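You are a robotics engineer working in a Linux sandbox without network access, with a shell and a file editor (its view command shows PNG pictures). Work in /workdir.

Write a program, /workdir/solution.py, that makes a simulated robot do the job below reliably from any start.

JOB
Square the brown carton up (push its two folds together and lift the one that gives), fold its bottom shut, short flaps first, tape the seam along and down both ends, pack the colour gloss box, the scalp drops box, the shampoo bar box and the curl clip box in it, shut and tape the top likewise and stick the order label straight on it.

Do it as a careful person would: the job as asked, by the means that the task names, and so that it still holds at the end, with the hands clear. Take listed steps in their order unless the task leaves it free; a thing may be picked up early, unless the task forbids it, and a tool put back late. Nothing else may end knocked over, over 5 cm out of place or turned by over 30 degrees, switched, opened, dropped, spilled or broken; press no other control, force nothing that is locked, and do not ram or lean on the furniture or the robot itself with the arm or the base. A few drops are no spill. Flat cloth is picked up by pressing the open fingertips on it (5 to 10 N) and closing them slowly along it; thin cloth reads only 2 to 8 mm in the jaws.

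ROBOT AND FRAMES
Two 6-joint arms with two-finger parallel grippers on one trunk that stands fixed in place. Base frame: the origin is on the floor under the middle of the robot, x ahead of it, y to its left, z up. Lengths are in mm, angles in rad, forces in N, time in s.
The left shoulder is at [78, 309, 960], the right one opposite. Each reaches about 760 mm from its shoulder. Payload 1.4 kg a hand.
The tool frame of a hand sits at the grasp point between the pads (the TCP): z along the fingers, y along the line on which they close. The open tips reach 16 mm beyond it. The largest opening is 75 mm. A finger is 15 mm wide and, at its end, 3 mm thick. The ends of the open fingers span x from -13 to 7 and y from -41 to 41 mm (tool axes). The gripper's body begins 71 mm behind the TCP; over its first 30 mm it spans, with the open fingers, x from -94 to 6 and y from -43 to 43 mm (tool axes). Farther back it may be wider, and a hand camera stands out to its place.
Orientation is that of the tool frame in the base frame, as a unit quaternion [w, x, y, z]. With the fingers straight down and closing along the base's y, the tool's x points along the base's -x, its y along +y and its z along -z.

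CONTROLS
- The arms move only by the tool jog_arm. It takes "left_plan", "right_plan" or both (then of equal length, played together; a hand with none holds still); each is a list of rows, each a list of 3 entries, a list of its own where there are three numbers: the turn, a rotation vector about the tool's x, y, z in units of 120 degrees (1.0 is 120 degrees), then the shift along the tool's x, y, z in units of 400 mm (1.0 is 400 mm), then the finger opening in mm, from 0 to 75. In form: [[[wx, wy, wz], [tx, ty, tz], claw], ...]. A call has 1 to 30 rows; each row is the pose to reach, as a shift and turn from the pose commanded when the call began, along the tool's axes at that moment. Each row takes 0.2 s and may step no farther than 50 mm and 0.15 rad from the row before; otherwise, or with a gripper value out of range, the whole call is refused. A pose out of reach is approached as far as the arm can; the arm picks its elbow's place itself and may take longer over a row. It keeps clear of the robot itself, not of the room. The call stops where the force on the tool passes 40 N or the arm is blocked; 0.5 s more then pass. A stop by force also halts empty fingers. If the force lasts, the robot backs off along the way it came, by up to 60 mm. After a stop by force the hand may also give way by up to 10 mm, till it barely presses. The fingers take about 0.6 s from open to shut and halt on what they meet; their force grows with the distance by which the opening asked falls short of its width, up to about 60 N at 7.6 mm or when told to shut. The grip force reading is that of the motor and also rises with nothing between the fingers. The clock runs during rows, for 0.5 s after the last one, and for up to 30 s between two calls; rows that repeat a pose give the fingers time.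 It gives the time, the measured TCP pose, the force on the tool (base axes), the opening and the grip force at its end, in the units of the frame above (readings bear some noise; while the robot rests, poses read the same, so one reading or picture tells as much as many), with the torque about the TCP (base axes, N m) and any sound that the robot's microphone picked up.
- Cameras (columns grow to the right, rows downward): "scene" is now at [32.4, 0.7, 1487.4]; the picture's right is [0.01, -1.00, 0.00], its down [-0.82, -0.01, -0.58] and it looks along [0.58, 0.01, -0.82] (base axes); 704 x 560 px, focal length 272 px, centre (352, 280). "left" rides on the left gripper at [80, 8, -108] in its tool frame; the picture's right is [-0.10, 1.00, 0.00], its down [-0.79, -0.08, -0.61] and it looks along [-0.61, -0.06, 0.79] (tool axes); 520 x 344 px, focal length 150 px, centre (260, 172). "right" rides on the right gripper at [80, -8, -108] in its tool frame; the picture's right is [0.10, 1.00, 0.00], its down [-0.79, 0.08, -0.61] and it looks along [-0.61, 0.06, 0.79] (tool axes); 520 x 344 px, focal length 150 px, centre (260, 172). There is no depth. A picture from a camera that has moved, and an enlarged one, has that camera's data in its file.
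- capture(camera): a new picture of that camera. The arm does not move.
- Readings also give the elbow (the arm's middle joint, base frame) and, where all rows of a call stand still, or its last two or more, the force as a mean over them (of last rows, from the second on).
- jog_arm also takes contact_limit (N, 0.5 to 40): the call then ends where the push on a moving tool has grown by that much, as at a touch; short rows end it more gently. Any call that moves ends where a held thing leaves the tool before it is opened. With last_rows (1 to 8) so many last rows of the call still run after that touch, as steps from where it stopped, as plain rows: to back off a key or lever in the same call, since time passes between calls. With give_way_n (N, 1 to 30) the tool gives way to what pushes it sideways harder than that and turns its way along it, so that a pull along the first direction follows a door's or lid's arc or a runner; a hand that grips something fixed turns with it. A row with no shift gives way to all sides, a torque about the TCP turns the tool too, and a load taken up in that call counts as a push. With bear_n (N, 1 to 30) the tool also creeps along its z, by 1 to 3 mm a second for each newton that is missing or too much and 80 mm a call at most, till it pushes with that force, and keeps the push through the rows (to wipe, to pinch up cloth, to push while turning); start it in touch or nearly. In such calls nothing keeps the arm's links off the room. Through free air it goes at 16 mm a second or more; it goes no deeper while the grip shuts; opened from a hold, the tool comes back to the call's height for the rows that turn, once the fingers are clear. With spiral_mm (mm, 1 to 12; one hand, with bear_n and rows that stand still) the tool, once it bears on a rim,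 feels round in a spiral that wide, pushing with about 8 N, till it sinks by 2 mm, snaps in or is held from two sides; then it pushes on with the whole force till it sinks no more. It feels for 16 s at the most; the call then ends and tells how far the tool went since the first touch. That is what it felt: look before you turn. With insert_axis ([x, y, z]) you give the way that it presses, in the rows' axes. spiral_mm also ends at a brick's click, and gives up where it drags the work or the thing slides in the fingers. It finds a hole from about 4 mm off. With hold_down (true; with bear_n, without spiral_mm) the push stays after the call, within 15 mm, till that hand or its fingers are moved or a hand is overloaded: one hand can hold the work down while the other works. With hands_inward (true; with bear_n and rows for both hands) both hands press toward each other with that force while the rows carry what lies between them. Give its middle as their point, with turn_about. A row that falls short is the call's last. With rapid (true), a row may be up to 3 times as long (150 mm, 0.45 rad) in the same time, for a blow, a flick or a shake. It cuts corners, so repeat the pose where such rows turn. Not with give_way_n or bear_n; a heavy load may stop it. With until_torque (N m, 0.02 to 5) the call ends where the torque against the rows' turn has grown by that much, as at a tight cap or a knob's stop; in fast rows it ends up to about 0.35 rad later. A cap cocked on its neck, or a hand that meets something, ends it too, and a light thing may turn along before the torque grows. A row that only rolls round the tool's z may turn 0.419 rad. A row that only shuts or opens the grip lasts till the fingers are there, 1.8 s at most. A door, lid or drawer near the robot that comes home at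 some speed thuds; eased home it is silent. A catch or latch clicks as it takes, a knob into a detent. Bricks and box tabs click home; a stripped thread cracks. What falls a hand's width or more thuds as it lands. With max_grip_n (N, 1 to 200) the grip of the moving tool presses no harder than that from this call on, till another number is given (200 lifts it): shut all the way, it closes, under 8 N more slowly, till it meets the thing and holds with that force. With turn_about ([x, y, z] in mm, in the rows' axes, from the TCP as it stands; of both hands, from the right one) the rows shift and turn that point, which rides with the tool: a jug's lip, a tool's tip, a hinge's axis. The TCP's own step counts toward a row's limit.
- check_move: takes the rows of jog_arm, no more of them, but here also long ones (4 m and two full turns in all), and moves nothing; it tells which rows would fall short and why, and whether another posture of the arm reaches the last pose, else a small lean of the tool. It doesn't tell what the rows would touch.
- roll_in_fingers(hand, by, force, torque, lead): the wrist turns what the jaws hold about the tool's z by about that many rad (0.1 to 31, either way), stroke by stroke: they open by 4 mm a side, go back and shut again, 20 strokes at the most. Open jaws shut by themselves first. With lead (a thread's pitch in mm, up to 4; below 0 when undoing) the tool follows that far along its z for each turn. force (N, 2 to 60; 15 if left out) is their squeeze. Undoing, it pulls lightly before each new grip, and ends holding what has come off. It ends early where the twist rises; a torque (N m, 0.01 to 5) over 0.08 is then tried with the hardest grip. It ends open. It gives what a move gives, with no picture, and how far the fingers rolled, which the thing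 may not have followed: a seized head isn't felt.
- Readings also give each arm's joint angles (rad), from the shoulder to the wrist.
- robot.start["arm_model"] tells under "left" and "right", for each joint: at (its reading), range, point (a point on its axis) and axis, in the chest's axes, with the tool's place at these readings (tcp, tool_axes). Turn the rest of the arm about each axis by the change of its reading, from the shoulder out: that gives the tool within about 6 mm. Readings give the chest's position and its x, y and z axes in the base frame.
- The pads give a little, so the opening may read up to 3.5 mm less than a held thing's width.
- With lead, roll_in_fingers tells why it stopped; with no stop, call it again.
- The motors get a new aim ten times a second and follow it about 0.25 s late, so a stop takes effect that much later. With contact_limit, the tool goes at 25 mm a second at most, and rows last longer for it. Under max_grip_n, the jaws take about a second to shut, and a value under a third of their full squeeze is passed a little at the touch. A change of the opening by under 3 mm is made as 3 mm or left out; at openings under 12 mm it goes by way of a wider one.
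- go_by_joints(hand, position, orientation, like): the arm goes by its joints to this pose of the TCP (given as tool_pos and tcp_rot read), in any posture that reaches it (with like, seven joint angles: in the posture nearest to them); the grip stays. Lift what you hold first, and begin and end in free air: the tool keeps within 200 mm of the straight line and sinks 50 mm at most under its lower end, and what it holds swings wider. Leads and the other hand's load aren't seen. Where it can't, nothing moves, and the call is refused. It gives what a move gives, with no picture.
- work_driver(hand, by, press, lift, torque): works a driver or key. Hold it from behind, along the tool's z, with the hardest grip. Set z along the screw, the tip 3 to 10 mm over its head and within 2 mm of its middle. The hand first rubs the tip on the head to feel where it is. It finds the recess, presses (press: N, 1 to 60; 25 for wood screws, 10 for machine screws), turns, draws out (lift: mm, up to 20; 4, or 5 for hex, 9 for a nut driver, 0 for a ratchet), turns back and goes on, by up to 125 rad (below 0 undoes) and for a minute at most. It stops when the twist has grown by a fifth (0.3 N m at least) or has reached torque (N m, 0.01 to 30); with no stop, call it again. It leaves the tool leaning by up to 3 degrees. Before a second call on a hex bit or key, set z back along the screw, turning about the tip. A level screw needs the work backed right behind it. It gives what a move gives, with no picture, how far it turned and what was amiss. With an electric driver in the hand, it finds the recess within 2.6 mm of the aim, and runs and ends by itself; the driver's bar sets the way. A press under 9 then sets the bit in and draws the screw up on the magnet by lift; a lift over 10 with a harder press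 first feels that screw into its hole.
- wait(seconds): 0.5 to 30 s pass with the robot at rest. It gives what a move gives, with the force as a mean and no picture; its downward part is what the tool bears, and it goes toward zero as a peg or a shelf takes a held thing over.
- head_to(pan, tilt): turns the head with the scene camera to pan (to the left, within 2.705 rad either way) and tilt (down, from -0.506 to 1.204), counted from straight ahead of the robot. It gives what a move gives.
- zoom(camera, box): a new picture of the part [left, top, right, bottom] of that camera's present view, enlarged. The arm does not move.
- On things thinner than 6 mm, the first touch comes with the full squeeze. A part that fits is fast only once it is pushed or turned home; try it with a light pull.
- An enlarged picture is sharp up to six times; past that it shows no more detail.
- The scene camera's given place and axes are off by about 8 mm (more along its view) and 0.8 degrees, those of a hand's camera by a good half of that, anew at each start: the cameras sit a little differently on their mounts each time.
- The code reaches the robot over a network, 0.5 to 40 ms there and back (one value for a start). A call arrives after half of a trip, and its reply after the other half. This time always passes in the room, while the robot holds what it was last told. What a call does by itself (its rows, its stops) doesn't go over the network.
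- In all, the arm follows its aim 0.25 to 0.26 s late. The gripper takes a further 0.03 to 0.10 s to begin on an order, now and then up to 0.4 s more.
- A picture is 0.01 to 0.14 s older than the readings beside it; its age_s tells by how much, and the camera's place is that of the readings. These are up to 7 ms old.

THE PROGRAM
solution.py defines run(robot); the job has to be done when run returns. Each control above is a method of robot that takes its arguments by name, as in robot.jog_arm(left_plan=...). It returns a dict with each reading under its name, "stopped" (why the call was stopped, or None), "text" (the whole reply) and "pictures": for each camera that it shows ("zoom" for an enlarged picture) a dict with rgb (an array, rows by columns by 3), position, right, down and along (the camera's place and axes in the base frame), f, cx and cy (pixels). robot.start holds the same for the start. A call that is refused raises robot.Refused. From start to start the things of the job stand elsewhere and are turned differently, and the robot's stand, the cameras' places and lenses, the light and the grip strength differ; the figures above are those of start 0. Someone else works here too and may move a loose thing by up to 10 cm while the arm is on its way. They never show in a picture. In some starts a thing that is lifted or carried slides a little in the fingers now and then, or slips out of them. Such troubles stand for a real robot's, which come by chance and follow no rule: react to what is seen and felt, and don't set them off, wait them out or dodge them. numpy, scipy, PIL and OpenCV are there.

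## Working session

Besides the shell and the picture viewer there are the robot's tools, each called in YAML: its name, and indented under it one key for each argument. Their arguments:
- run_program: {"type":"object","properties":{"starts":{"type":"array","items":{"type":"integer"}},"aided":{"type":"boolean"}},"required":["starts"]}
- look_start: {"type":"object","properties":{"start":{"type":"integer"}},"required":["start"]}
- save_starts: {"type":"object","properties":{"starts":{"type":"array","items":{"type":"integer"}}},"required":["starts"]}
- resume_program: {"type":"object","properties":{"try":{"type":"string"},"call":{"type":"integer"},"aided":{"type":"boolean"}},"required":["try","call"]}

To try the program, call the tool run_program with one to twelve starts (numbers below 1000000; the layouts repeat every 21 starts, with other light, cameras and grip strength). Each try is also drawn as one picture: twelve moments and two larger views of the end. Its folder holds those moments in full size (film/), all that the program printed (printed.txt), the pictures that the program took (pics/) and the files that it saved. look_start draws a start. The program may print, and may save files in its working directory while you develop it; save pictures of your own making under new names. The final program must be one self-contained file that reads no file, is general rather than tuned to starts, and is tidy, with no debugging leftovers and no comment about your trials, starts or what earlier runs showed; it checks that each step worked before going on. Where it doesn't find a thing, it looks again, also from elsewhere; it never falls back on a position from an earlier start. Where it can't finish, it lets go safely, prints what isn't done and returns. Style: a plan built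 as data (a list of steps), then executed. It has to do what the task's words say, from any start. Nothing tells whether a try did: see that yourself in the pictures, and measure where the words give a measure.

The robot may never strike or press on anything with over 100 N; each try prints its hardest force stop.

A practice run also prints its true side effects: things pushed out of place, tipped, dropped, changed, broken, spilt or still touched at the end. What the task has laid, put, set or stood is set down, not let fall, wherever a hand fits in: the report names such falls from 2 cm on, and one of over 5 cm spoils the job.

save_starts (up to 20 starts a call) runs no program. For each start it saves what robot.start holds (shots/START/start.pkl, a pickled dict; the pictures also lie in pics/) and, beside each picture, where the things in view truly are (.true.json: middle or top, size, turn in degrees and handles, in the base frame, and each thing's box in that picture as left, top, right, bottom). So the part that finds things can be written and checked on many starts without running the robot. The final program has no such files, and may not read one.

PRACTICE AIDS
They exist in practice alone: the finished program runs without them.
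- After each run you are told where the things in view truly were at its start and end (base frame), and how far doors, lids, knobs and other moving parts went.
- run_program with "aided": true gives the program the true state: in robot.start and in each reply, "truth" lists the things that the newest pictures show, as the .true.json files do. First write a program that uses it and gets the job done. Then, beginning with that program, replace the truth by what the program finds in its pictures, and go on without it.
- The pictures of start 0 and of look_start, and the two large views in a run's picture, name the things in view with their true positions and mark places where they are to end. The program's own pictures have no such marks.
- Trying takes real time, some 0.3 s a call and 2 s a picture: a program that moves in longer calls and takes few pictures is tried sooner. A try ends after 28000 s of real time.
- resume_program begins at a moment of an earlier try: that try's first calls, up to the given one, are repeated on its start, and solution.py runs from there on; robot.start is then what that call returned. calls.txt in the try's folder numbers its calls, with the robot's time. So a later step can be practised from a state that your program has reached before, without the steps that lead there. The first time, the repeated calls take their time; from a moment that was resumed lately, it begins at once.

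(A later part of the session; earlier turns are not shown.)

```bash
cd /workdir; cat src/64_carry.py src/74_tape.py src/76_pack.py src/80_plan.py
```

```text
# ---------------------------------------------------------------- taking, carrying and dragging

PACKING_REACH = 515.0


@dataclass(eq=False)
class Hold:
    """The tool's place and axes in a thing's own axes, the thing's width there, and by how much the jaws open wider."""
    p: np.ndarray
    R: np.ndarray
    width: float
    spare: float

    def on(self, thing, share=1.0):
        return Way(thing.at(*self.p), thing.axes @ self.R, min(self.width + share * self.spare, OPEN), ZERO, ZERO)


def on_handle(lean, side, back=0):
    return Hold(HANDLE - back * EX, frame(sin(lean) * EX - cos(lean) * EZ, y=side * EY), 22, 44)


def on_box(size, shift, lean, side):
    R = frame(rot(EX, lean) @ -EZ, y=side * EX)
    return Hold(vec(0, shift * size[1], size[2] / 2 - 15) - TIP * R[:, 2], R, size[0], 24)


def holds_of(name, size):
    """The ways to take a thing from above, each with its cost."""
    if name == GUN:
        holds = [(abs(lean) / 400 + back / 100, on_handle(lean, side, back)) for lean, side, back in product(range(-20, 41, 10), (1, -1), (0, 15, 30))]
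        spheres = hand_spheres("right", 66)
        return [(cost, hold) for cost, hold in holds if gaps(np.column_stack([hold.p + spheres[:, :3] @ hold.R.T, spheres[:, 3]]), KINDS[GUN].bulk[1:]).min() > 12]
    return [(abs(shift) / 3 + abs(lean) / 600, on_box(size, shift, lean, side))
            for shift, lean, side in product((0, -0.15, 0.15, -0.3, 0.3), (0, -10, 10, -20, 20, -32, 32, -45, 45, -56, 56), (1, -1))]


def load_of(name, seat):
    if name == GUN:
        return Load(GUN_WEIGHT, seat.at(*GUN_MASS_CENTRE), np.array([(*seat.at(*sphere[:3]), sphere[3]) for sphere in GUN_SPHERES]))
    if name == LABEL:
        return Load(0.0, seat.centre, np.array([(*seat.at(x, y, -sag), 18) for x, sag in ((0, 10), (42, 28)) for y in (-22, 22)]))
    return Load(0.6, seat.centre, np.array([(*seat.at(0, f * seat.size[1], 0), 0.62 * seat.size[0]) for f in (-0.35, 0, 0.35)]))


def way_down(job, thing):
    """The shifts from its place through which a thing comes down to it; into the carton, well off the flap at the nearer end."""
    carton = job.carton
    if not carton.holds(thing):
        return [55 * EZ, 6 * EZ]
    rim = carton.centre[2] + HEIGHT / 2 - thing.corners()[:, 2].min()
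    inward = 14 * np.sign(carton.along @ (carton.centre - thing.centre)) * carton.along
    return [inward + (rim + above) * EZ for above in (FLAP + 14, FLAP / 2, -12)] + [6 * EZ]


def hold_eases(job, name, thing, hand, hold, share):
    """How easily a hand takes or leaves a thing at this place, with the jaws so far open."""
    way, solids = hold.on(thing, share), job.solids(name)
    yield from job.body.eases(hand, [(way.moved(shift), solids) for shift in (ZERO, *way_down(job, thing)[:-1])], job.carton.holds(thing))
    yield gaps(job.body.arms[hand].spheres_at(way)[:6], job.solids(name, "table")).min() / 4 + 0.6


def best_carry(job, name, thing, goals, hands=tuple(SIDE), enough=np.inf):
    """The hand, the hold and the goal, of these (cost, goal) pairs, with which the thing is most easily carried; and the ease."""
    picks = [(cost, hand, hold, least(hold_eases(job, name, thing, hand, hold, 1))) for hand in hands for cost, hold in holds_of(name, thing.size)]

    def checks(option):
        hand, hold, goal, ease = option
        yield ease
        yield from hold_eases(job, name, goal, hand, hold, 0.25)

    options = [(cost + more, (hand, hold, goal, ease)) for cost, hand, hold, ease in picks if ease > 0 for more, goal in goals]
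    option, ease = best_of(options, checks, enough)
    return option and option[:3], ease


def either_way(box, cost=0.0):
    return [(cost, replace(box, axes=box.axes @ rot(EZ, turn))) for turn in (0, 180)]


def take(job, name, hand, hold):
    body, arm, known = job.body, job.body.arms[hand], job.things[name]
    job.travel(exact=1, **{hand: hold.on(known).moved(55 * EZ)})
    thing = seen_from(job, hand, name, known)
    if thing is None:
        raise Failed(f"the {name} is no longer where it was")
    body.move(**{hand: hold.on(thing).moved(26 * EZ)}, step=15, exact=1)
    body.move(**{hand: hold.on(thing)}, step=10, exact=2, tag='down')
    if arm.miss()[0] > 8:
        raise Failed(f"the fingers do not get round the {name}")
    body.move(**{hand: Way(grip=0.0)}, hold=9, max_grip_n=200 if name == GUN else 14, tag='shut')
    if abs(arm.width - hold.width + 1) > 4:
        raise Failed(f"the {name} is not in the fingers")
    job.held = Held(name, hand, thing, arm.tool.local(thing), hold.width)
    arm.load = load_of(name, job.held.seat)
    del job.things[name]
    body.move(**{hand: arm.goal.moved(60 * EZ)}, step=12, hold=1, tag='lift')
    check_held(job)


def check_held(job):
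    if job.slipped():
        raise Failed(f"the {job.held.name} has slipped out")


def note_fall(job):
    """What has slipped out lies about under the hand."""
    held, arm = job.held, job.body.arms[job.held.hand]
    job.things[held.name] = kind_for(held.name, held.seat).at(*place_of(arm.tool.bears(held.seat)))
    job.held, arm.load = None, Load()


def reseat(job):
    """See how the thing now sits in the fingers, unless the gripper hides most of it: it may have slid or turned between them."""
    check_held(job)
    held, arm = job.held, job.body.arms[job.held.hand]
    if held.seat.centre[0] < -40:
        return
    kind = kind_for(held.name, held.seat)
    picture = job.eyes.look(held.hand)

    def seat(v):
        return Solid(v[:3], turned(v[3:]), ZERO).bears(held.seat)

    v, score = fit(lambda v: [arm.tool.bears(seat(v)).bears(part) for part in kind.shown], np.zeros(6), (5, 1, 5, 0.01, 0.07, 0.01),
                   [picture], [], kind.tint, (16, 7, 3))
    log('   reseat', v[:3], np.degrees(v[3:]), round(score, 2)); seat_truth(job, seat(v))
    if score > 0.6:
        held.seat = seat(v)
        arm.load = load_of(held.name, held.seat)


def put(job, goal):
    body, held, shifts = job.body, job.held, way_down(job, goal)
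    hand, arm = held.hand, job.body.arms[held.hand]
    job.travel(exact=1, **{hand: held.at(goal).moved(shifts[0])})
    reseat(job)
    way = held.at(goal)
    for shift in shifts:
        body.move(**{hand: way.moved(shift)}, step=10, exact=1 + (shift[2] < 10), tag='lower')
        check_held(job)
        if arm.miss()[0] > (25 if held.name == GUN else 14):
            raise Failed(f"the {held.name} does not get down to its place")
    arm.load = Load()
    body.move(**{hand: way.moved(ZERO, -(5 if held.name == GUN else 1.5) * EZ)}, step=3, hold=2, tag='set')
    free = replace(way, grip=min(arm.width + (40 if held.name == GUN else 12), OPEN))
    body.move(**{hand: free}, hold=2, max_grip_n=200)
    job.held, job.things[held.name] = None, goal
    body.move(**{hand: free.moved(25 * EZ)}, step=8, exact=1, tag='free')
    body.move(**{hand: [free.moved(shift) for shift in shifts[-2::-1]]}, step=15)


def carry(job, name, hand, hold, goal):
    log('carry', name, hand, hold.p, hold.R[:, 2].round(2).tolist(), place_of(job.things[name]), '->', place_of(goal))
    take(job, name, hand, hold)
    put(job, goal)


def plan_drag(job, name, courses):
    among = job.solids(), job.solids(name)
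    return job.aim(lambda h, R: [(touching(courses[h][k], -EZ, R), among[k]) for k in (0, -1)], dict.fromkeys(courses, downward(48)))


def drag(job, name, courses, force):
    """Drag a thing over the table with a fingertip of one or both hands pressed on it, through each hand's points."""
    body, R = job.body, feasible(plan_drag(job, name, courses), f"drag the {name}")

    def at(k, push):
        return {h: touching(points[k], -EZ, R[h], push) for h, points in courses.items()}

    job.travel(**at(0, -35))
    body.move(**at(0, -8), exact=2)
    body.move(**at(0, force), hold=1, tag='press')
    body.move(**{h: [touching(b, -EZ, R[h], force).moved(ZERO, force * (0.3 * unit(b - a + 1e-6) - EZ)) for a, b in zip(points, points[1:])]
                 for h, points in courses.items()}, step=6, hold=1, tag='slid')
    body.move(**at(-1, 0))
    body.move(**at(-1, -40))


def drag_box(job, name, point, shift):
    points = [point, point + shift]
    hand = max(SIDE, key=lambda h: plan_drag(job, name, {h: points})[1] - max(norm(p - shoulder_of(h)) for p in points) / 300)
    drag(job, name, {hand: points}, 8)


def draw_near(job, name):
    """Drag a box that neither hand can take to where one can."""
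    box, others = job.things[name], job.solids(name, "table")

    def checks(shift):
        yield job.on_table([box.moved(shift)]) / 15
        yield clearance([box.moved(f * shift) for f in (0.3, 0.6, 1)], others) / 8
        yield best_carry(job, name, box.moved(shift), [(0, box.moved(shift))], enough=1)[1]

    shifts = [far * heading(way) for far in (50, 80, 110, 140) for way in range(100, 261, 16)]
    shift = feasible(best_of([(norm(shift) / 400, shift) for shift in shifts], checks, 1), f"get at the {name}")
    log('draw near', name, box.centre, shift)
    drag_box(job, name, box.at(0, 0, box.size[2] / 2) - box.size[0] / 5 * unit(shift), shift)
    job.things[name] = box.moved(shift)


def plan_aside(job, name):
    """The carry that takes a box to a free place left of the carton's work, where the left hand can take it aslant to pack it; and its ease."""
    (near, _), (_, left) = job.top()
    box, others, goals = job.things[name], job.solids(name, "table"), []
    for x, y, turn in grid((near + 40, 640, 25), (job.lane + 20, left - 20, 25), (-20, 21, 20)):
        out = vec(x, y, 0) - level(shoulder_of("left"))
        spot = standing(x, y, TABLE, azimuth(out) - 90 + turn, box.size)
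        if job.on_table([spot]) > 10 and spot.corners()[:, 1].min() > job.lane and (room := clearance([spot], others)) > 26:
            cost = max(abs(norm(out) - 420) - 70, 0) / 300 + abs(turn) / 200 + min(room, 80) / 600 + (left - y) / 1500
            goals += either_way(spot, cost + 1 - least(hold_eases(job, name, spot, "left", on_box(box.size, 0.15, 45, -1), 1)))
    return best_carry(job, name, box, goals, enough=0.9)


def set_aside(job, name):
    for _ in range(3):
        how, ease = plan_aside(job, name)
        if ease > 0.25:
            return carry(job, name, *how)
        draw_near(job, name)
        find(job, name)
    raise Failed(f"no way to set the {name} aside")


def make_room(job):
    """Choose where the carton is to be worked on and where to be packed, and set the boxes that lie in its way aside."""
    fixed, near = job.solids("carton", "table", *BOXES), job.top()[0, 0]
    wanted = vec(420, -150) + max(near - 335, 0) * vec(1, 0.8)

    def checks(xy):
        yield (gaps(np.array([(*xy, z, 0) for z in (760, 820, 900)]), fixed).min() - 140) / 30

    spots = grid((near + 85, wanted[0] + 1, 5), (-250, -50, 10))
    job.work_spot = feasible(best_of([(norm(xy - wanted) / 300, xy) for xy in spots], checks), "stand the carton on the table")
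    ahead = max(near + 65, 380) - shoulder_of("left")[0]
    job.packing_spot = shoulder_of("left")[:2] + vec(ahead, -np.sqrt(PACKING_REACH**2 - ahead**2))
    job.lane = max(job.work_spot[1] + 190, job.packing_spot[1] + 165, job.carton.creases()[0][1] + 100)
    log('spots', job.work_spot, job.packing_spot, 'lane', job.lane)
    for name in BOXES:
        find(job, name)
    while strays := [name for name in BOXES if job.things[name].corners()[:, 1].min() < job.lane - 12]:
        name = max(strays, key=lambda name: plan_aside(job, name)[1] - job.things[name].centre[0] / 5000)
        set_aside(job, name)
        find(job, name)


# ---------------------------------------------------------------- taping

HALF = LENGTH / 2 + BOARD
WORKING_HOLD = on_handle(20, -1)


def gun_eases(job, gun):
    yield from hold_eases(job, GUN, gun, "right", WORKING_HOLD, 1)


def turn_gun_handy(job):
    """Lay the gun so that the right hand can take it the way that it works with it."""
    home, others = job.things[GUN], job.solids(GUN, "table", "carton")
    work = np.array([(*job.work_spot, TABLE + 30, 0)])
    goals = []
    for dx, dy, yaw in grid((-210, 31, 30), (-120, 91, 30), (20, 71, 10)):
        gun = KINDS[GUN].at(home.centre[0] + dx, home.centre[1] + dy, yaw)
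        parts = [gun.bears(part) for part in KINDS[GUN].bulk]
        if job.on_table(parts) > 0 and gaps(work, parts).min() > 215 and clearance(parts, others) > 25 and (ease := least(gun_eases(job, gun))) > 0.3:
            goals.append((norm((dx, dy)) / 600 + abs(yaw - home.yaw) / 300 + 1 - ease, gun))
    carry(job, GUN, *feasible(best_carry(job, GUN, home, goals, ["right"]), "turn the tape gun"))


def take_gun(job):
    gun = find(job, GUN)
    job.gun_home = job.gun_home or gun
    if least(gun_eases(job, gun)) < 0.3:
        turn_gun_handy(job)
        find(job, GUN)
    take(job, GUN, "right", WORKING_HOLD)


def return_gun(job):
    for _ in range(3):
        gun = find(job, GUN)
        if norm(gun.centre - job.gun_home.centre) < 15 and abs(wrap(gun.yaw - job.gun_home.yaw)) < 8:
            return
        carry(job, GUN, *feasible(best_carry(job, GUN, gun, [(0, job.gun_home)], ["right"]), "put the tape gun back"))
    raise Failed("the tape gun does not get back to its place")


def rolling(job, along, above, pitch, ahead=0.0, down=0.0):
    """The gun with its roller so far along the seam and above it, its handle so steeply ahead, and pushing so hard ahead and down."""
    d = seam_way(job.carton)
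    u, w = -cos(pitch) * d - sin(pitch) * EZ, cos(pitch) * EZ - sin(pitch) * d
    axes, roller, force = np.column_stack([u, w, np.cross(u, w)]), on_seam(job.carton, along, above), ahead * d - down * EZ
    way = job.held.at(Solid(roller - axes @ ROLLER, axes, ZERO), force)
    return replace(way, torque=np.cross(roller - way.p, force) / 1000)


def roll_on(job, points, **pace):
    job.body.move(right=[rolling(job, *point) for point in points], hold=1, **pace, tag='roll')
    check_held(job)
    if (job.body.right.goal.p - job.body.right.p) @ seam_way(job.carton) > 24:
        raise Failed("the tape gun is caught")


def roll_up(job):
    """Up the right end, and higher till the roller has climbed over the ends of the long flaps."""
    roll_on(job, [(-HALF - 12, -58, 125, 6)] * 2, step=4)
    roll_on(job, [(-HALF - 12, -8, 125, 6, -1)], step=3)
    for above in (8, 12, 16, 20):
        roll_on(job, [(-HALF - 9, above, 110, 4)], step=3, turn=3)
        roller = job.body.right.tool.bears(job.held.seat).at(*ROLLER)
        log('   roller', (roller - on_seam(job.carton, -HALF)) @ seam_way(job.carton), roller[2] - on_seam(job.carton, 0)[2])
        if (roller - on_seam(job.carton, -HALF)) @ seam_way(job.carton) > 15:
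            break
    roll_on(job, [(-HALF + 4, 12, 100, 2, 4)], step=3, turn=3)


def shows_tape(picture, points, across):
    """Whether at each of these points the picture is much less blue than the bare board to the sides of it."""
    def blueness(*offsets):
        patches = [np.array(points) + offset * across for offset in offsets]
        return np.median(sample(picture.tones, picture.pixels(np.array(patches))) @ vec(0, 0, -1), axis=0)

    log('   tape', (blueness(-60, -50, 50, 60) - blueness(-12, -8, 8, 12)).round(2).tolist())
    return (blueness(-60, -50, 50, 60) - blueness(-12, -8, 8, 12) > 0.15).all()


def check_tape(job, end):
    """See that tape lies on the right half of the seam, and well down the right end."""
    job.carton = job.carton.folded(WALLS, end, 90)
    job.park()
    carton = measure(job, job.carton.folded(LONG, end, 52), shear=1)
    d = seam_way(carton)
    across = np.cross(d, EZ)
    if not shows_tape(job.eyes.look("scene", carton.centre, 400), [on_seam(carton, along) for along in range(-105, 16, 10)], across):
        raise Failed("the tape does not lie along the seam")
    picture = view(job, "right", on_seam(carton, -HALF, -30), d - 0.4 * EZ, 230, 220)
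    if not shows_tape(picture, [on_seam(carton, -HALF, -below) for below in (14, 22, 30, 38, 46)], across):
        raise Failed("the tape does not reach down the end")


def stroke(job, end):
    """Tape one end wall from below, over its edge and on along the seam, while the left hand holds the carton and its flaps."""
    body, carton = job.body, measure(job, *(job.carton.folded(LONG, end, angle) for angle in (52, 90)), shear=1)
    wall = max((name for name in SHORT if (name, end) not in job.taped), key=lambda name: carton.wall(name).axes[:, 1] @ heading(WORK_YAW))
    bring(job, job.work_spot, WORK_YAW + 180 * (wall == "left"), 30)
    take_gun(job)
    hold_shut(job, end)
    job.travel(right=rolling(job, -HALF - 45, -58, 125))
    reseat(job)
    body.move(right=rolling(job, -HALF - 22, -58, 125), step=10, exact=2, tag='near')
    roll_up(job)
    roll_on(job, [(-60, 12, 85, 1.5, 6), (-32, 12, 80, 1.5, 6)], step=6, turn=3)
    body.move(left=[body.left.goal.moved(ZERO, ZERO), body.left.goal.moved(45 * EZ, ZERO)], step=15)
    job.park("left")
    roll_on(job, [(40, 12, 70, 1.5, 6)], step=8)
    body.move(right=[rolling(job, 40, 12, 70), rolling(job, 40, 55, 70)], step=8)
    job.stroked = wall
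    put(job, job.held.origin)


def tape(job, end):
    if not job.stroked:
        stroke(job, end)
    wall, job.stroked = job.stroked, None
    check_tape(job, end)
    job.taped.add((wall, end))


# ---------------------------------------------------------------- packing

# Two stacks at the right end leave room to bend the left flap well past shut.
# Each box's place along the seam and aside, the height of what it lies on, and how it is tipped to keep the fingers off the wall.
SLOTS = dict(zip(BOXES, ((-42, 26, 0, 5), (-50, -26, 0, 5), (-60, 27, 36, 8), (-60, -30, 36, 8))))


def slot(carton, name, tipped=False):
    along, aside, under, tip = SLOTS[name]
    x, y, _ = on_seam(carton, along, 0, aside)
    box = standing(x, y, TABLE + 2 * BOARD + 0.75 + under, azimuth(seam_way(carton)) - 90, BOXES[name])
    return replace(box, axes=box.axes @ rot(EY, -np.sign(aside) * tip), centre=box.centre + sin(tip) * 18 * EZ) if tipped else box


def plan_packing(job, name):
    return best_carry(job, name, job.things[name], either_way(slot(job.carton, name, True)))


def pack(job, name):
    measure(job, flaps=[(wall, TOP) for wall in WALLS])
    bring(job, job.packing_spot, nearest_yaw(job.carton, WORK_YAW))
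    find(job, name)
    how, ease = plan_packing(job, name)
    if ease < 0.25:
        set_aside(job, name)
        find(job, name)
        how = feasible(plan_packing(job, name), f"pack the {name}")
    carry(job, name, *how)
    box = seen_from(job, how[0], name, slot(job.carton, name))
    del job.things[name]
    job.carton.goods[name] = job.carton.shell.local(box or slot(job.carton, name))




# ---------------------------------------------------------------- the plan

ATTEMPTS = 4


@dataclass
class Step:
    what: str
    do: callable
    args: tuple = ()


PLAN = [Step("look the table over", survey),
        Step("make room for the carton", make_room),
        Step("square the carton up", square_up),
        Step("fold the bottom's short flaps", fold_short, (BOTTOM,)),
        Step("fold the bottom's long flaps", fold_long, (BOTTOM,)),
        Step("tape the bottom over one end", tape, (BOTTOM,)),
        Step("tape the bottom over the other end", tape, (BOTTOM,)),
        Step("turn the carton upright", turn_upright),
        *(Step(f"pack the {name}", pack, (name,)) for name in BOXES),
        Step("fold the top's short flaps", fold_short, (TOP,)),
        Step("fold the top's long flaps", fold_long, (TOP,)),
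        Step("tape the top over one end", tape, (TOP,)),
        Step("tape the top over the other end", tape, (TOP,)),
        Step("lay the label on the carton", lay_label),
        Step("press the label down", press_label),
        Step("put the tape gun back", return_gun)]


def let_go(job):
    """After a mishap: stop pushing, let go of what should not be held, put back what is, and take the hands away."""
    body = job.body
    for arm in body.arms.values():
        arm.relax()
    if job.slipped():
        note_fall(job)
    body.move(**{h: Way(grip=min(arm.width + 30, OPEN) if job.idle(h) and not arm.goal.grip and arm.width > 1 else None) for h, arm in body.arms.items()},
              hold=3)
    for hand in SIDE:
        body.back_off(hand, job.solids())
    with suppress(Failed):
        job.park(*filter(job.idle, SIDE))
    if job.held:
        put(job, job.held.origin)
    job.park()


def attempt(job, step):
    """Whether the step was done; after a mishap it is begun again from a new look."""
    for _ in range(ATTEMPTS):
        try:
            step.do(job, *step.args)
            return True
        except (Failed, job.body.robot.Refused) as mishap:
            print(f"{step.what}: {mishap}")
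            log('MISHAP', step.what, mishap, '#', job.body.robot.n)
        for _ in range(2):
            with suppress(Failed, job.body.robot.Refused):
                let_go(job)
                break
    return False


def run(robot):
    job = Job(robot)
    for k, step in enumerate(PLAN):
        if not attempt(job, step):
            print("Not done: " + "; ".join(left.what for left in PLAN[k:]) + ".")
            return
    print("The carton is packed, taped and labelled.")
```

```bash
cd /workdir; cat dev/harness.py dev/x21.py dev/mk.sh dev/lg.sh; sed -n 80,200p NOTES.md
```

```text
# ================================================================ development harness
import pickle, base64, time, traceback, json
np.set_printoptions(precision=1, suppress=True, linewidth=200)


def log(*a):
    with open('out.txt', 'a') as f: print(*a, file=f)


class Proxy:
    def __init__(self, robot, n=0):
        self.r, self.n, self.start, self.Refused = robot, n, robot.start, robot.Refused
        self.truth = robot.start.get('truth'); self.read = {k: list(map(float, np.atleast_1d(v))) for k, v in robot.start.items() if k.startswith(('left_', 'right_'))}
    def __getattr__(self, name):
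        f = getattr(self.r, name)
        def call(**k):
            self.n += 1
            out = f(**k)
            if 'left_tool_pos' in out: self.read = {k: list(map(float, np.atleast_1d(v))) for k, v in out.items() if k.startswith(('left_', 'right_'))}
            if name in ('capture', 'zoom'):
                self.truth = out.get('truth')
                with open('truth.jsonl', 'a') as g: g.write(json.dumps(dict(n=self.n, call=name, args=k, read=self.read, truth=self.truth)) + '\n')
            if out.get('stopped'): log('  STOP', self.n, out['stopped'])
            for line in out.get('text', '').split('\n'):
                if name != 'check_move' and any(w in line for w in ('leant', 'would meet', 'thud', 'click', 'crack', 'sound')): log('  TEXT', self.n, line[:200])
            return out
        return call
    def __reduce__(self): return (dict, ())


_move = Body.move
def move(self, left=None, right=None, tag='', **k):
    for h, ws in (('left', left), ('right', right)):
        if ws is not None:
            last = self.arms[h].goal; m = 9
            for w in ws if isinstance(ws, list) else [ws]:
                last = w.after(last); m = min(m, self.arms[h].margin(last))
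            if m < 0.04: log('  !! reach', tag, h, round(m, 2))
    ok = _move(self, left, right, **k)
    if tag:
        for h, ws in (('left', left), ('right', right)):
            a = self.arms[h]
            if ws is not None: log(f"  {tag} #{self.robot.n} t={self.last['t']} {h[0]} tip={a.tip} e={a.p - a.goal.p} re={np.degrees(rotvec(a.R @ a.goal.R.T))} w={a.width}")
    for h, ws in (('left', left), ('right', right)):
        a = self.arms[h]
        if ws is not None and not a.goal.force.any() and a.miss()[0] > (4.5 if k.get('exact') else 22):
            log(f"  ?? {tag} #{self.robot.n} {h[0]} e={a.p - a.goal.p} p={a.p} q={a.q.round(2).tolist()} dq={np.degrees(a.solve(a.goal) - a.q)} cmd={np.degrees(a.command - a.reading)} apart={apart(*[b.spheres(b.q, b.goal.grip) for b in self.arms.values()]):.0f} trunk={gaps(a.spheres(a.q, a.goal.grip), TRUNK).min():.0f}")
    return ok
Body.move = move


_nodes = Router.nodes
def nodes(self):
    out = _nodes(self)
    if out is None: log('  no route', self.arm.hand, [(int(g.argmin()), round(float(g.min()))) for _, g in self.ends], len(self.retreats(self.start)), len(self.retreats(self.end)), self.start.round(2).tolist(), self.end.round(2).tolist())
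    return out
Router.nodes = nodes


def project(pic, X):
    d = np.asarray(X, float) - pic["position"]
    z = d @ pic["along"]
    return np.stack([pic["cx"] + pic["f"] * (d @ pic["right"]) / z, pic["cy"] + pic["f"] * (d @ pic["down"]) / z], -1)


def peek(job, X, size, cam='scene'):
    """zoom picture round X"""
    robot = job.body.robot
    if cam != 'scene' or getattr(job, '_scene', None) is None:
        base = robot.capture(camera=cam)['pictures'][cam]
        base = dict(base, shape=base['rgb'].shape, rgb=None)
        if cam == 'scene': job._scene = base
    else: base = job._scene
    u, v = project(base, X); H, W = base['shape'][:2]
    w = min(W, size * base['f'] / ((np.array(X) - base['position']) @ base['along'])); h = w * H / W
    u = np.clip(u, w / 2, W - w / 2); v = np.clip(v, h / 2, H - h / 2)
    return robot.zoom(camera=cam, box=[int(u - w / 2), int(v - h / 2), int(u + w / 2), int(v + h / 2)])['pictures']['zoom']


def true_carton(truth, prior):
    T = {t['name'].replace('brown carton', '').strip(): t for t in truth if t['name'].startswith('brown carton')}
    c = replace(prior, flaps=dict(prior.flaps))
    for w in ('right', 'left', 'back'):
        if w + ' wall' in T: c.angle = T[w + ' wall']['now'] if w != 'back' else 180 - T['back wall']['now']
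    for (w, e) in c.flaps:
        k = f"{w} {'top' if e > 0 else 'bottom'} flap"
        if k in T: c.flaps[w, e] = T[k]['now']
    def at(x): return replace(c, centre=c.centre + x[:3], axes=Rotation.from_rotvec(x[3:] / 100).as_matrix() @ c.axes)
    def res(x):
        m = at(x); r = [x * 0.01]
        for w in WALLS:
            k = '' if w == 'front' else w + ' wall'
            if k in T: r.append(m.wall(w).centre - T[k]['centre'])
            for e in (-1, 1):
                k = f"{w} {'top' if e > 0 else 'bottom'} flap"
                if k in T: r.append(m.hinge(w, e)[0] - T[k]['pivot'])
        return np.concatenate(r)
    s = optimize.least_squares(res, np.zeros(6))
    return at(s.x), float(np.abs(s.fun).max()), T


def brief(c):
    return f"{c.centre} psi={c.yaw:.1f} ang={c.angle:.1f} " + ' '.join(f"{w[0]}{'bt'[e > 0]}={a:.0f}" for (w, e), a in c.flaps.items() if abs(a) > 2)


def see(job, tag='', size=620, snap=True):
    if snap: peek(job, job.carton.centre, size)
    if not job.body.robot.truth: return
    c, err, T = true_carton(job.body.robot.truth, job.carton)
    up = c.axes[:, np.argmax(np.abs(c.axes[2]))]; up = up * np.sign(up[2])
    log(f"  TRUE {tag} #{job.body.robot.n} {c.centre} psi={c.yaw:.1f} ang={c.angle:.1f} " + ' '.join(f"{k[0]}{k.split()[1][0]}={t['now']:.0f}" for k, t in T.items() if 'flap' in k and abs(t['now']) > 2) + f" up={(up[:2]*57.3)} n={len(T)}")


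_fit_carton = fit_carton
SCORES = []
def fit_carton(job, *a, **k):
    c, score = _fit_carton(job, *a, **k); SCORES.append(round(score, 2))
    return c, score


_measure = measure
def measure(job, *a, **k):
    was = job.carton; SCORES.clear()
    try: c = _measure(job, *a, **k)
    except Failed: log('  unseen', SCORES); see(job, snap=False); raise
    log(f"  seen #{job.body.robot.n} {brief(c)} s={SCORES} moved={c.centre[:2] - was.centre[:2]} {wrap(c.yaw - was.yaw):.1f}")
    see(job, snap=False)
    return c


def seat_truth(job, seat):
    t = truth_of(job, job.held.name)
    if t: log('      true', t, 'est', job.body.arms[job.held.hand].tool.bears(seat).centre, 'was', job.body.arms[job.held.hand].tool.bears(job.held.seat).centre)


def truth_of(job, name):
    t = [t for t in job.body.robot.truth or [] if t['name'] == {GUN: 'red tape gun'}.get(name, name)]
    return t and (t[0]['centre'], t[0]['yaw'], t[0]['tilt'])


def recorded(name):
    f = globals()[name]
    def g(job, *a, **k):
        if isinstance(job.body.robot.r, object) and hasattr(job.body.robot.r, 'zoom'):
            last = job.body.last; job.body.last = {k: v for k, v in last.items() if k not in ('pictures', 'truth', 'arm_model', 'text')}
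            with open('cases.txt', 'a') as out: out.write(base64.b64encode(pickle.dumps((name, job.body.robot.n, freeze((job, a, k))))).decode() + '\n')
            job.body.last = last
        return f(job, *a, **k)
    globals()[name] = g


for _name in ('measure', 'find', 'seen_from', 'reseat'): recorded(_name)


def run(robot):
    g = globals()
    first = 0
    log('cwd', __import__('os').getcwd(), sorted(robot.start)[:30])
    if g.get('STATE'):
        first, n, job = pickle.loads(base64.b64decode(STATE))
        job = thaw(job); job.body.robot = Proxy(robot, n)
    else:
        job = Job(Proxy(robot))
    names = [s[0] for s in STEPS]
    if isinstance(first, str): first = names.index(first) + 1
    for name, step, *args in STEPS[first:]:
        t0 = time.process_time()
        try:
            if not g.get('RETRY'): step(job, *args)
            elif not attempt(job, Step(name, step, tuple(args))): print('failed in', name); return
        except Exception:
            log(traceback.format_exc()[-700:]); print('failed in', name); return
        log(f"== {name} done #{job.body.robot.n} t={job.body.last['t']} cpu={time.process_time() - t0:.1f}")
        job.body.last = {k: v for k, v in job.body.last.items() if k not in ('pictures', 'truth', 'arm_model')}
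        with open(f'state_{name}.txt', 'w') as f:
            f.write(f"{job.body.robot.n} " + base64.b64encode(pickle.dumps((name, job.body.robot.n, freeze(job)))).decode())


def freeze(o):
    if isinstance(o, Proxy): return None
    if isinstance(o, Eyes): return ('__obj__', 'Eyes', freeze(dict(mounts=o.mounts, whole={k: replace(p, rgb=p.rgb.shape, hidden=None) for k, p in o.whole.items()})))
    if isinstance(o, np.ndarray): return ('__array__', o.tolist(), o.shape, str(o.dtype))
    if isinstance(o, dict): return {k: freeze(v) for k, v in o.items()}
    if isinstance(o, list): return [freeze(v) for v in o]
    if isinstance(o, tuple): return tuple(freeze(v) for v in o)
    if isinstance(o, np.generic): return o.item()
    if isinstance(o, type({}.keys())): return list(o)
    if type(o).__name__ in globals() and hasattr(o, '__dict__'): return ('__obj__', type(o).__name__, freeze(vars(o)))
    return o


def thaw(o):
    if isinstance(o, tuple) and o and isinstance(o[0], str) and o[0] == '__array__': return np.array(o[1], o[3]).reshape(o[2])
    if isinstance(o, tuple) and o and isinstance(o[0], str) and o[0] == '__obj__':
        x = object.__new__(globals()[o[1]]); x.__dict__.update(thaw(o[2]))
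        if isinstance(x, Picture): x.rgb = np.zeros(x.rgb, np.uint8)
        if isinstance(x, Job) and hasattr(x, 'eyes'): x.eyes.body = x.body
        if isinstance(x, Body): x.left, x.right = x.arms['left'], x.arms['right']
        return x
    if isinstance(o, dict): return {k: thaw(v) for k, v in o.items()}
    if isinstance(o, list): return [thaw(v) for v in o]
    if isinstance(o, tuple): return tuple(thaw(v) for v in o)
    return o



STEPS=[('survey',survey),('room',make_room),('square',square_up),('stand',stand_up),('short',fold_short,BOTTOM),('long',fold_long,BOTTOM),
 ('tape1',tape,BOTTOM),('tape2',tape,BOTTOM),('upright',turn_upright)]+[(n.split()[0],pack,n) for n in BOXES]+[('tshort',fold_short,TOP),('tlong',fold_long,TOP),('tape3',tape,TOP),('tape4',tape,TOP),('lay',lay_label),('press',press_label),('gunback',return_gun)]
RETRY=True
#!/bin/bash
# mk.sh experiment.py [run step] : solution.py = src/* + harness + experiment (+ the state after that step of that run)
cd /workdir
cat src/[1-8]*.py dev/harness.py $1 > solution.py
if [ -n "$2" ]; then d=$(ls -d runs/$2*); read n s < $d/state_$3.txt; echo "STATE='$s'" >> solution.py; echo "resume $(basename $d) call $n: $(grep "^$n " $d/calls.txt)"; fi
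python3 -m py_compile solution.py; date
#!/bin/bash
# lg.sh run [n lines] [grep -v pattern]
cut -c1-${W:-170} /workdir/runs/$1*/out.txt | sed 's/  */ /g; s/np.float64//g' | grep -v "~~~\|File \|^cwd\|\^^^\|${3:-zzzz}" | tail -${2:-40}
```

```bash
cd /workdir; W=230 dev/lg.sh 087_start8 400 | awk '/== stand/{f=1} f' | head -110
```

```text
== stand done #230 t=418.7 cpu=5.6
 seen #231 [ 437.4 -114.9 864. ] psi=104.3 ang=86.8 s=[0.47, 0.47] moved=[ 0.1 -0.1] -0.0
 TRUE #231 [ 438.9 -118.5 864. ] psi=104.5 ang=86.4 up=[ 0. -0.] n=11
aim 0.26 [('l', (0.63), [0.2, -0.35, -0.91], [-0.46, 0.79, -0.41]), ('r', (0.55), [0.2, 0.35, -0.91], [-0.46, -0.79, -0.41])]
aim 0.26 [('l', (0.63), [0.2, -0.35, -0.91], [-0.46, 0.79, -0.41]), ('r', (0.55), [0.2, 0.35, -0.91], [-0.46, -0.79, -0.41])]
fold {'left': (('left', -1), 0.0), 'right': (('right', -1), 0.0)}
 near #239 t=438.7 l tip=[408.8 9.8 957.8] e=[ 2. -0.8 1.4] re=[-0.3 -0.3 0.1] w=0.0
 near #239 t=438.7 r tip=[ 464.8 -240.6 954.3] e=[-0.1 -0.1 -2. ] re=[-0.1 0.3 0. ] w=0.0
 trace 1 f=1.0 lag=1 l a=9 e=[ 0. -1. -0.] o=[-0. 1. 0.] r a=9 e=[-0. -2. 2.] o=[ 0. 1. -1.]
 trace 2 f=1.0 lag=3 l a=18 e=[1. 2. 0.] o=[-1. 0. 1.] r a=18 e=[ 0. -1. 2.] o=[ 0. 0. -2.]
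 trace 3 f=1.2 lag=9 l a=27 e=[ 2. 9. -4.] o=[-3. -3. 5.] r a=27 e=[ 2. -4. -1.] o=[-0. 0. 0.]
 trace 3 f=1.5 lag=5 l a=27 e=[ 1. 2. -0.] o=[-4. -4. 6.] r a=27 e=[ 1. -3. 1.] o=[-1. 1. 0.]
 trace 4 f=1.7 lag=1 l a=36 e=[ 0. 1. -0.] o=[-4. -4. 6.] r a=36 e=[0. 0. 0.] o=[-1. 0. 0.]
 trace 5 f=1.7 lag=2 l a=45 e=[ 0. 1. -1.] o=[-4. -4. 7.] r a=45 e=[ 0. -0. 2.] o=[-1. 0. -1.]
 trace 6 f=1.8 lag=-3 l a=54 e=[-0. 0. -0.] o=[-4. -5. 6.] r a=54 e=[-3. -1. -4.] o=[1. 1. 1.]
 trace 7 f=1.7 lag=8 l a=63 e=[-1. 7. 3.] o=[-4. -8. 7.] r a=63 e=[-2. -5. 0.] o=[3. 4. 3.]
 trace 7 f=2.0 lag=3 l a=63 e=[-0. 5. -0.] o=[ -4. -11. 8.] r a=63 e=[-0. -4. -1.] o=[3. 6. 5.]
 trace 8 f=2.1 lag=9 l a=72 e=[-1. 10. 2.] o=[ -3. -17. 10.] r a=72 e=[-1. -8. 2.] o=[ 4. 11. 7.]
 TEXT 250 right hand out of reach, approached as far as the arm can: row 2 (row 2: the arm would meet the other arm; short by 4.0 mm and 0.017 rad)
 trace 8 f=2.5 lag=6 l a=72 e=[-1. 8. 2.] o=[ -2. -18. 9.] r a=72 e=[-2. -8. 0.] o=[ 5. 16. 9.]
 TEXT 251 left hand out of reach, approached as far as the arm can: row 2 (row 2: the arm would meet the other arm; short by 12.0 mm and 0.017 rad)
 TEXT 251 right hand out of reach, approached as far as the arm can: row 2 (row 2: the arm would meet the other arm; short by 25.0 mm and 0.105 rad)
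 trace 8 f=2.7 lag=8 l a=72 e=[0. 8. 3.] o=[ -2. -18. 8.] r a=72 e=[-1. -8. 1.] o=[ 5. 17. 9.]
 TEXT 252 left hand out of reach, approached as far as the arm can: row 1 (row 1: the arm would meet the other arm; short by 19.0 mm and 0.035 rad)
 TEXT 252 right hand out of reach, approached as far as the arm can: row 1 (row 1: the arm would meet the other arm; short by 10.0 mm and 0.035 rad)
 trace 8 f=3.1 lag=9 l a=72 e=[0. 8. 3.] o=[ -2. -19. 7.] r a=72 e=[-1. -7. 1.] o=[ 5. 17. 9.]
 TEXT 253 left hand out of reach, approached as far as the arm can: row 1 (row 1: the arm would meet the other arm; short by 11.0 mm and 0.035 rad)
 trace 8 f=3.4 lag=9 l a=72 e=[-0. 8. 3.] o=[ -2. -19. 6.] r a=72 e=[-1. -7. 2.] o=[ 5. 17. 9.]
 trace 8 f=3.5 lag=9 l a=72 e=[0. 8. 3.] o=[ -2. -19. 6.] r a=72 e=[-1. -7. 2.] o=[ 5. 17. 9.]
 TEXT 255 left hand out of reach, approached as far as the arm can: row 1 (row 1: the arm would meet the other arm; short by 34.0 mm and 0.07 rad)
 trace 8 f=3.5 lag=9 l a=72 e=[0. 8. 3.] o=[ -2. -19. 5.] r a=72 e=[-1. -6. 2.] o=[ 5. 17. 9.]
 trace 8 f=3.5 lag=8 l a=72 e=[-0. 7. 3.] o=[ -1. -19. 5.] r a=72 e=[-2. -5. 2.] o=[ 6. 17. 9.]
 TEXT 257 left hand out of reach, approached as far as the arm can: row 1 (row 1: the arm would meet the other arm; short by 12.0 mm and 0.035 rad)
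 trace 8 f=3.5 lag=6 l a=72 e=[-0. 7. 2.] o=[ -1. -19. 5.] r a=72 e=[-2. -3. 2.] o=[ 7. 17. 9.]
 trace 8 f=3.5 lag=3 l a=72 e=[-1. 6. -0.] o=[ -0. -19. 5.] r a=72 e=[-4. 3. 3.] o=[ 9. 14. 8.]
 trace 9 f=3.5 lag=2 l a=81 e=[-3. 9. 1.] o=[ 1. -20. 4.] r a=81 e=[-6. 3. -0.] o=[14. 12. 8.]
 trace 10 f=3.5 lag=-18 l a=90 e=[-14. 0. -17.] o=[ 9. -16. 8.] r a=90 e=[-4. 2. -0.] o=[16. 10. 2.]
 trace 11 f=2.8 lag=-8 l a=99 e=[-9. -1. -8.] o=[ 13. -13. 9.] r a=99 e=[ 3. -1. 0.] o=[14. 10. -1.]
 trace 12 f=2.5 lag=3 l a=108 e=[-3. 9. 3.] o=[ 11. -15. 6.] r a=108 e=[ 5. -1. 4.] o=[11. 11. -2.]
 trace 13 f=2.6 lag=-7 l a=117 e=[-8. 15. -3.] o=[ 11. -16. 4.] r a=117 e=[ 9. -3. 5.] o=[ 5. 12. -8.]
 trace 14 f=2.3 lag=-8 l a=126 e=[-8. 12. -2.] o=[ 12. -16. 2.] r a=126 e=[ 7. -1. 4.] o=[ 0. 11. -13.]
 trace 15 f=2.0 lag=-14 l a=135 e=[-8. 12. -2.] o=[ 12. -16. 0.] r a=135 e=[ 7. -3. -0.] o=[ -4. 10. -17.]
 trace 16 f=1.4 lag=0 l a=144 e=[0. 7. 7.] o=[ 10. -17. -4.] r a=144 e=[5. 1. 2.] o=[ -7. 9. -17.]
 trace 17 f=1.4 lag=1 l a=148 e=[-0. 3. 6.] o=[ 9. -17. -7.] r a=148 e=[ 4. -0. 3.] o=[ -9. 8. -16.]
 trace 18 f=1.5 lag=-0 l a=148 e=[0. 3. 5.] o=[ 7. -16. -9.] r a=148 e=[ 3. -0. 2.] o=[-10. 7. -16.]
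 ?? #270 l e=[ 0. 9.7 26.1] p=[414.8 -39.6 923.6] q=[0.76, 0.64, 1.23, 0.84, 1.48, -0.26] dq=[ 0.5 3.8 -0.5 -1.9 -0.9 0.1] cmd=[ 0.6 1.5 -1.7 -0.2 0. 0.9] apart=31 trunk=134
 ?? #270 r e=[11.6 -3.6 28. ] p=[ 463.8 -184. 925.6] q=[0.24, 0.37, 1.66, 0.7, 1.28, -0.76] dq=[ 0.8 4.6 -1.3 3. -0.1 0.4] cmd=[ 1. 2.4 -2.4 4.3 1.1 1.2] apart=31 trunk=175
 ?? #271 l e=[ 0.6 4.2 26.8] p=[418.4 -51.1 945.8] q=[0.77, 0.67, 1.1, 0.92, 1.46, -0.25] dq=[ 0.3 3.6 -0.5 -0.6 -0.2 -0. ] cmd=[ 0.5 5.1 -1.7 1.1 -1.4 0.8] apart=19 trunk=133
 ?? #271 r e=[11.7 -5.4 30.1] p=[ 464.1 -179.7 949.1] q=[0.25, 0.35, 1.59, 0.79, 1.28, -0.75] dq=[ 1.1 4.6 -0.9 2.6 0.2 0.7] cmd=[ 1.4 2.4 -2. 3.9 1.4 1.4] apart=19 trunk=176
 ?? #272 l e=[-0.5 3.6 26.8] p=[417.9 -47.2 966.5] q=[0.76, 0.66, 1.04, 1.0, 1.46, -0.26] dq=[ 0.2 3.5 -0.4 -0.5 -0.2 -0.1] cmd=[ 0. 1.3 -1.6 1.2 -1.4 -0.9] apart=23 trunk=134
 ?? #272 r e=[ 7.1 0.1 24.9] p=[ 463.4 -178.4 965.1] q=[0.24, 0.36, 1.51, 0.87, 1.26, -0.76] dq=[ 0.6 4.2 -1.6 3. 1.1 0.6] cmd=[ 0.4 5.5 -2.7 4.3 0. -0.4] apart=23 trunk=176
 ?? #273 l e=[-2.8 2.3 27.6] p=[412.6 -36.4 986.5] q=[0.75, 0.62, 1.02, 1.06, 1.45, -0.27] dq=[ 0. 3. 0.8 -1.4 0.1 0. ] cmd=[-0.2 0.8 -0.4 0.3 -1.1 -0.8] apart=46 trunk=135
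 ?? #273 r e=[ 5.8 -2.2 29.7] p=[ 462.5 -192.1 989.5] q=[0.21, 0.33, 1.45, 0.95, 1.24, -0.78] dq=[ 1. 5. -1.7 2.9 1.5 0.4] cmd=[ 0.8 2.9 -2.8 4.2 0.4 -0.6] apart=46 trunk=177
 seen #278 [ 437.3 -106.2 864. ] psi=100.7 ang=87.3 rb=89 bb=-4 lb=89 s=[0.48, 0.47, 0.44, 0.41, 0.39] moved=[-0.1 8.7] -3.5
 TRUE #278 [ 440.7 -108.5 864. ] psi=102.0 ang=87.3 up=[-0. -0.] n=2
== short done #278 t=490.0 cpu=17.2
 seen #282 [ 437.3 -106.2 864. ] psi=100.7 ang=87.3 rb=89 bb=-4 lb=89 s=[0.48, 0.48, 0.47, 0.47, 0.47] moved=[0. 0.] 0.0
 TRUE #282 [ 440.7 -108.5 864. ] psi=102.0 ang=87.3 up=[-0. -0.] n=2
aim -0.05 [('l', 1.0, [0.35, -0.2, -0.91], [0.83, 0.52, 0.2]), ('r', -0.05, [-0.19, 0.84, -0.5], [0.58, 0.51, 0.63])]
aim -0.04 [('l', (-0.04), [0.06, -0.86, -0.5], [-1.0, -0.04, -0.06]), ('r', 1.0, [0.21, -0.0, -0.98], [-0.98, -0.0, -0.21])]
aim 0.35 [('l', 0.35, [0.13, -0.73, -0.67], [0.06, 0.68, -0.73]), ('r', (0.67), [0.41, -0.0, -0.91], [0.79, -0.5, 0.35])]
aim 0.69 [('l', 1.0, [0.72, -0.49, -0.5], [0.23, 0.84, -0.49]), ('r', (0.69), [0.35, 0.2, -0.91], [0.04, -0.98, -0.2])]
aim 0.69 [('l', 1.0, [0.72, -0.49, -0.5], [0.23, 0.84, -0.49]), ('r', (0.69), [0.35, 0.2, -0.91], [0.04, -0.98, -0.2])]
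fold {'left': (('front', -1), 0.0), 'right': (('back', -1), 0.0)}
 near #293 t=556.3 l tip=[ 350.3 -122.2 897.8] e=[0.5 0.4 0. ] re=[ 0.1 -0.1 0.1] w=0.0
 near #293 t=556.3 r tip=[528.1 -92.3 963.5] e=[ 0.1 -0.8 -1.3] re=[-0. -0. -0.2] w=0.0
 trace 1 f=1.0 lag=7 l a=0 e=[-5. -1. -1.] o=[1. 0. 1.] r a=5 e=[ 2. -2. 4.] o=[ 1. 2. -2.]
 trace 1 f=1.3 lag=7 l a=0 e=[-5. -1. -2.] o=[2. 1. 2.] r a=5 e=[2. 0. 1.] o=[ 2. 2. -3.]
 trace 1 f=1.6 lag=6 l a=0 e=[-3. -0. -1.] o=[2. 0. 3.] r a=5 e=[2. 2. 2.] o=[ 2. 1. -4.]
 trace 2 f=1.8 lag=-12 l a=0 e=[4. 5. 1.] o=[ 3. -3. 2.] r a=14 e=[-5. -0. -8.] o=[2. 1. 0.]
 trace 3 f=1.3 lag=-5 l a=0 e=[ 4. 2. -0.] o=[ 2. -4. 3.] r a=23 e=[ 1. -3. -2.] o=[-1. 3. 1.]
 trace 4 f=1.1 lag=2 l a=0 e=[ 2. 2. -1.] o=[-0. -5. 4.] r a=32 e=[3. 1. 3.] o=[-2. 2. -1.]
 trace 5 f=1.2 lag=7 l a=0 e=[ 1. 1. -1.] o=[-3. -7. 5.] r a=41 e=[6. 2. 4.] o=[-5. 1. -2.]
 trace 5 f=1.5 lag=6 l a=0 e=[-1. 0. 0.] o=[-5. -7. 4.] r a=41 e=[4. 1. 4.] o=[-6. 1. -3.]
 trace 5 f=1.7 lag=1 l a=0 e=[-1. 0. -1.] o=[-4. -8. 5.] r a=41 e=[0. 0. 0.] o=[-6. 1. -3.]
 trace 6 f=1.8 lag=-1 l a=0 e=[-2. 0. -0.] o=[-2. -7. 5.] r a=50 e=[-2. -0. -3.] o=[-5. 1. -1.]
 trace 7 f=1.7 lag=0 l a=0 e=[-2. -0. -1.] o=[-1. -7. 6.] r a=59 e=[-0. 0. -1.] o=[-5. 1. -0.]
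 trace 8 f=1.7 lag=2 l a=0 e=[-2. -2. 3.] o=[-1. -6. 4.] r a=68 e=[ 1. 1. -0.] o=[-5. 0. 0.]
 trace 9 f=1.8 lag=5 l a=0 e=[-2. -4. 2.] o=[-1. -3. 3.] r a=77 e=[1. 0. 2.] o=[-5. 0. 1.]
 trace 10 f=2.0 lag=4 l a=0 e=[-1. -3. 3.] o=[-2. -1. 1.] r a=86 e=[1. 1. 2.] o=[-6. -0. 1.]
 trace 11 f=2.2 lag=5 l a=0 e=[-3. -3. 3.] o=[-2. 0. -1.] r a=90 e=[-2. 0. 2.] o=[-5. -1. 1.]
 trace 12 f=2.4 lag=5 l a=0 e=[-3. -1. -2.] o=[-1. 1. 0.] r a=90 e=[-2. -0. 2.] o=[-4. -0. 2.]
 seen #319 [ 433.6 -106.5 864. ] psi=98.3 ang=88.0 rb=89 bb=52 lb=89 s=[0.54, 0.54, 0.54, 0.54, 0.54] moved=[-3.7 -0.3] -2.5
 TRUE #319 [ 437.1 -108.3 864. ] psi=99.3 ang=88.0 up=[-0. -0.] n=2
aim 0.72 [('l', 1.0, [0.72, -0.49, -0.5], [0.53, 0.84, -0.06]), ('r', (0.72), [0.21, -0.0, -0.98], [-0.49, 0.87, -0.1])]
aim 0.51 [('l', (0.51), [0.13, -0.73, -0.67], [-0.45, 0.56, -0.7]), ('r', 1.0, [0.21, -0.0, -0.98], [-0.49, 0.87, -0.1])]
aim 0.72 [('l', 1.0, [0.72, -0.49, -0.5], [0.53, 0.84, -0.06]), ('r', (0.72), [0.21, -0.0, -0.98], [-0.49, 0.87, -0.1])]
fold {'left': (('front', -1), 0.0), 'right': (('back', -1), 0.0)}
 near #331 t=642.4 l tip=[ 346.1 -120. 962.4] e=[ 0.3 -1.1 0.5] re=[-0.3 -0.1 -0.1] w=0.0
 near #331 t=642.4 r tip=[523.7 -98. 900.2] e=[0.6 0.7 1.2] re=[-0. -0.2 -0. ] w=0.0
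 trace 1 f=1.0 lag=8 l a=10 e=[-5. -1. -4.] o=[0. 0. 3.] r a=0 e=[4. 2. 0.] o=[ 0. -1. -0.]
 trace 1 f=1.3 lag=6 l a=10 e=[-3. -2. 0.] o=[1. 1. 3.] r a=0 e=[ 3. -0. -0.] o=[ 0. -0. 0.]
 trace 1 f=1.6 lag=6 l a=10 e=[-4. -1. -0.] o=[1. 2. 4.] r a=0 e=[ 3. -0. -0.] o=[1. 0. 0.]
 trace 2 f=1.8 lag=9 l a=19 e=[-6. -1. -0.] o=[2. 3. 5.] r a=0 e=[3. 1. 0.] o=[ 1. -0. -0.]
 trace 2 f=2.2 lag=-1 l a=19 e=[1. 3. 2.] o=[2. 0. 3.] r a=0 e=[-1. 0. -0.] o=[ 1. -0. 0.]
 trace 3 f=2.2 lag=-3 l a=28 e=[ 1. 3. -5.] o=[ 2. -2. 6.] r a=0 e=[ 0. 0. -0.] o=[ 0. -1. 0.]
 trace 4 f=2.0 lag=-5 l a=37 e=[-1. 2. -8.] o=[ 5. -3. 10.] r a=0 e=[-1. -1. 1.] o=[-1. -0. -0.]
 trace 5 f=1.8 lag=-3 l a=46 e=[-2. -1. -6.] o=[ 7. -2. 14.] r a=0 e=[-0. -0. -0.] o=[-2. -0. -0.]
 trace 6 f=1.7 lag=-1 l a=55 e=[-1. -1. -3.] o=[ 8. -1. 16.] r a=0 e=[1. 1. 0.] o=[-2. -1. -0.]
 trace 7 f=1.7 lag=-1 l a=64 e=[-2. -1. -3.] o=[10. -1. 18.] r a=0 e=[1. 1. 0.] o=[-3. -1. -0.]
 trace 8 f=1.7 lag=1 l a=73 e=[ 2. 2. -0.] o=[ 8. -3. 18.] r a=0 e=[2. 0. 1.] o=[-4. -2. -1.]
 trace 9 f=1.7 lag=-2 l a=82 e=[ 1. 2. -1.] o=[ 7. -4. 18.] r a=0 e=[-1. 2. 0.] o=[-4. -3. -1.]
 trace 10 f=1.6 lag=3 l a=90 e=[-2. -2. 4.] o=[ 8. -2. 17.] r a=0 e=[-0. -2. 0.] o=[-3. -1. -1.]
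 trace 11 f=1.7 lag=4 l a=90 e=[-0. -1. 6.] o=[ 8. -1. 14.] r a=0 e=[-2. 1. -1.] o=[-0. -1. -0.]
 TEXT 351 left hand out of reach, approached as far as the arm can: row 2 (row 2: the arm would meet the other arm; short by 7.0 mm and 0.0 rad)
 TEXT 351 right hand out of reach, approached as far as the arm can: row 2 (row 2: the arm would meet the other arm; short by 12.0 mm and 0.0 rad)
 ?? #352 l e=[ 286. -512.2 84.5] p=[ 456. 47.8 1084.5] q=[0.72, 0.24, 1.37, 0.74, 1.88, -0.43] dq=[-107.7 -2.4 10.1 38.1 -17.5 18.2] cmd=[-108. -3.8 8.7 40.1 -18.6 18.9] apart=109 trunk=141
 ?? #352 r e=[ 195.2 414.6 -110.8] p=[ 365.2 -145.4 889.2] q=[0.36, 0.29, 1.89, 0.85, 1.6, 1.37] dq=[-85.2 -4.7 -19.5 30.6 -1.9 -83.3] cmd=[-85.6 -6.8 -19. 29.7 -2.7 -84.1] apart=109 trunk=173
 seen #359 [744.7 -88.5 864. ] psi=89.5 ang=86.7 fb=7 rb=89 bb=56 lb=89 s=[0.19, 0.17, 0.21, 0.17, 0.17, 0.27, 0.41, 0.41, 0.41, 0.41] moved=[311.1 18. ] -8.7
 TRUE #359 [ 242.5 -123.4 796.4] psi=90.3 ang=86.7 rb=90 bb=52 up=[33.2 0.4] n=4
```

```bash
cd /workdir; sed -n '345,356p' runs/087_start8/calls.txt | cut -c1-400; ls runs/087_start8 | head -30; cat runs/087_start8/printed.txt | head; W=230 dev/lg.sh 087_start6 400 | awk '/== short/{f=1} f' | grep -v trace | head -40
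```

```text
345 658.4 s jog_arm
346 663.9 s wait
347 665.0 s jog_arm
348 666.0 s jog_arm
349 666.9 s jog_arm
350 668.0 s jog_arm
351 669.1 s jog_arm
352 672.1 s jog_arm
353 674.0 s go_by_joints
354 675.7 s go_by_joints
355 675.7 s zoom
356 688.0 s jog_arm
calls.txt
cases.txt
film
film.png
out.txt
pics
printed.txt
solution.py
state_room.txt
state_short.txt
state_square.txt
state_stand.txt
state_survey.txt
truth.jsonl
room: the fingers do not get round the curl clip box
long: no way to fold the flaps
long: no way to fold the flaps
long: no way to fold the flaps
long: no way to fold the flaps
failed in long
```

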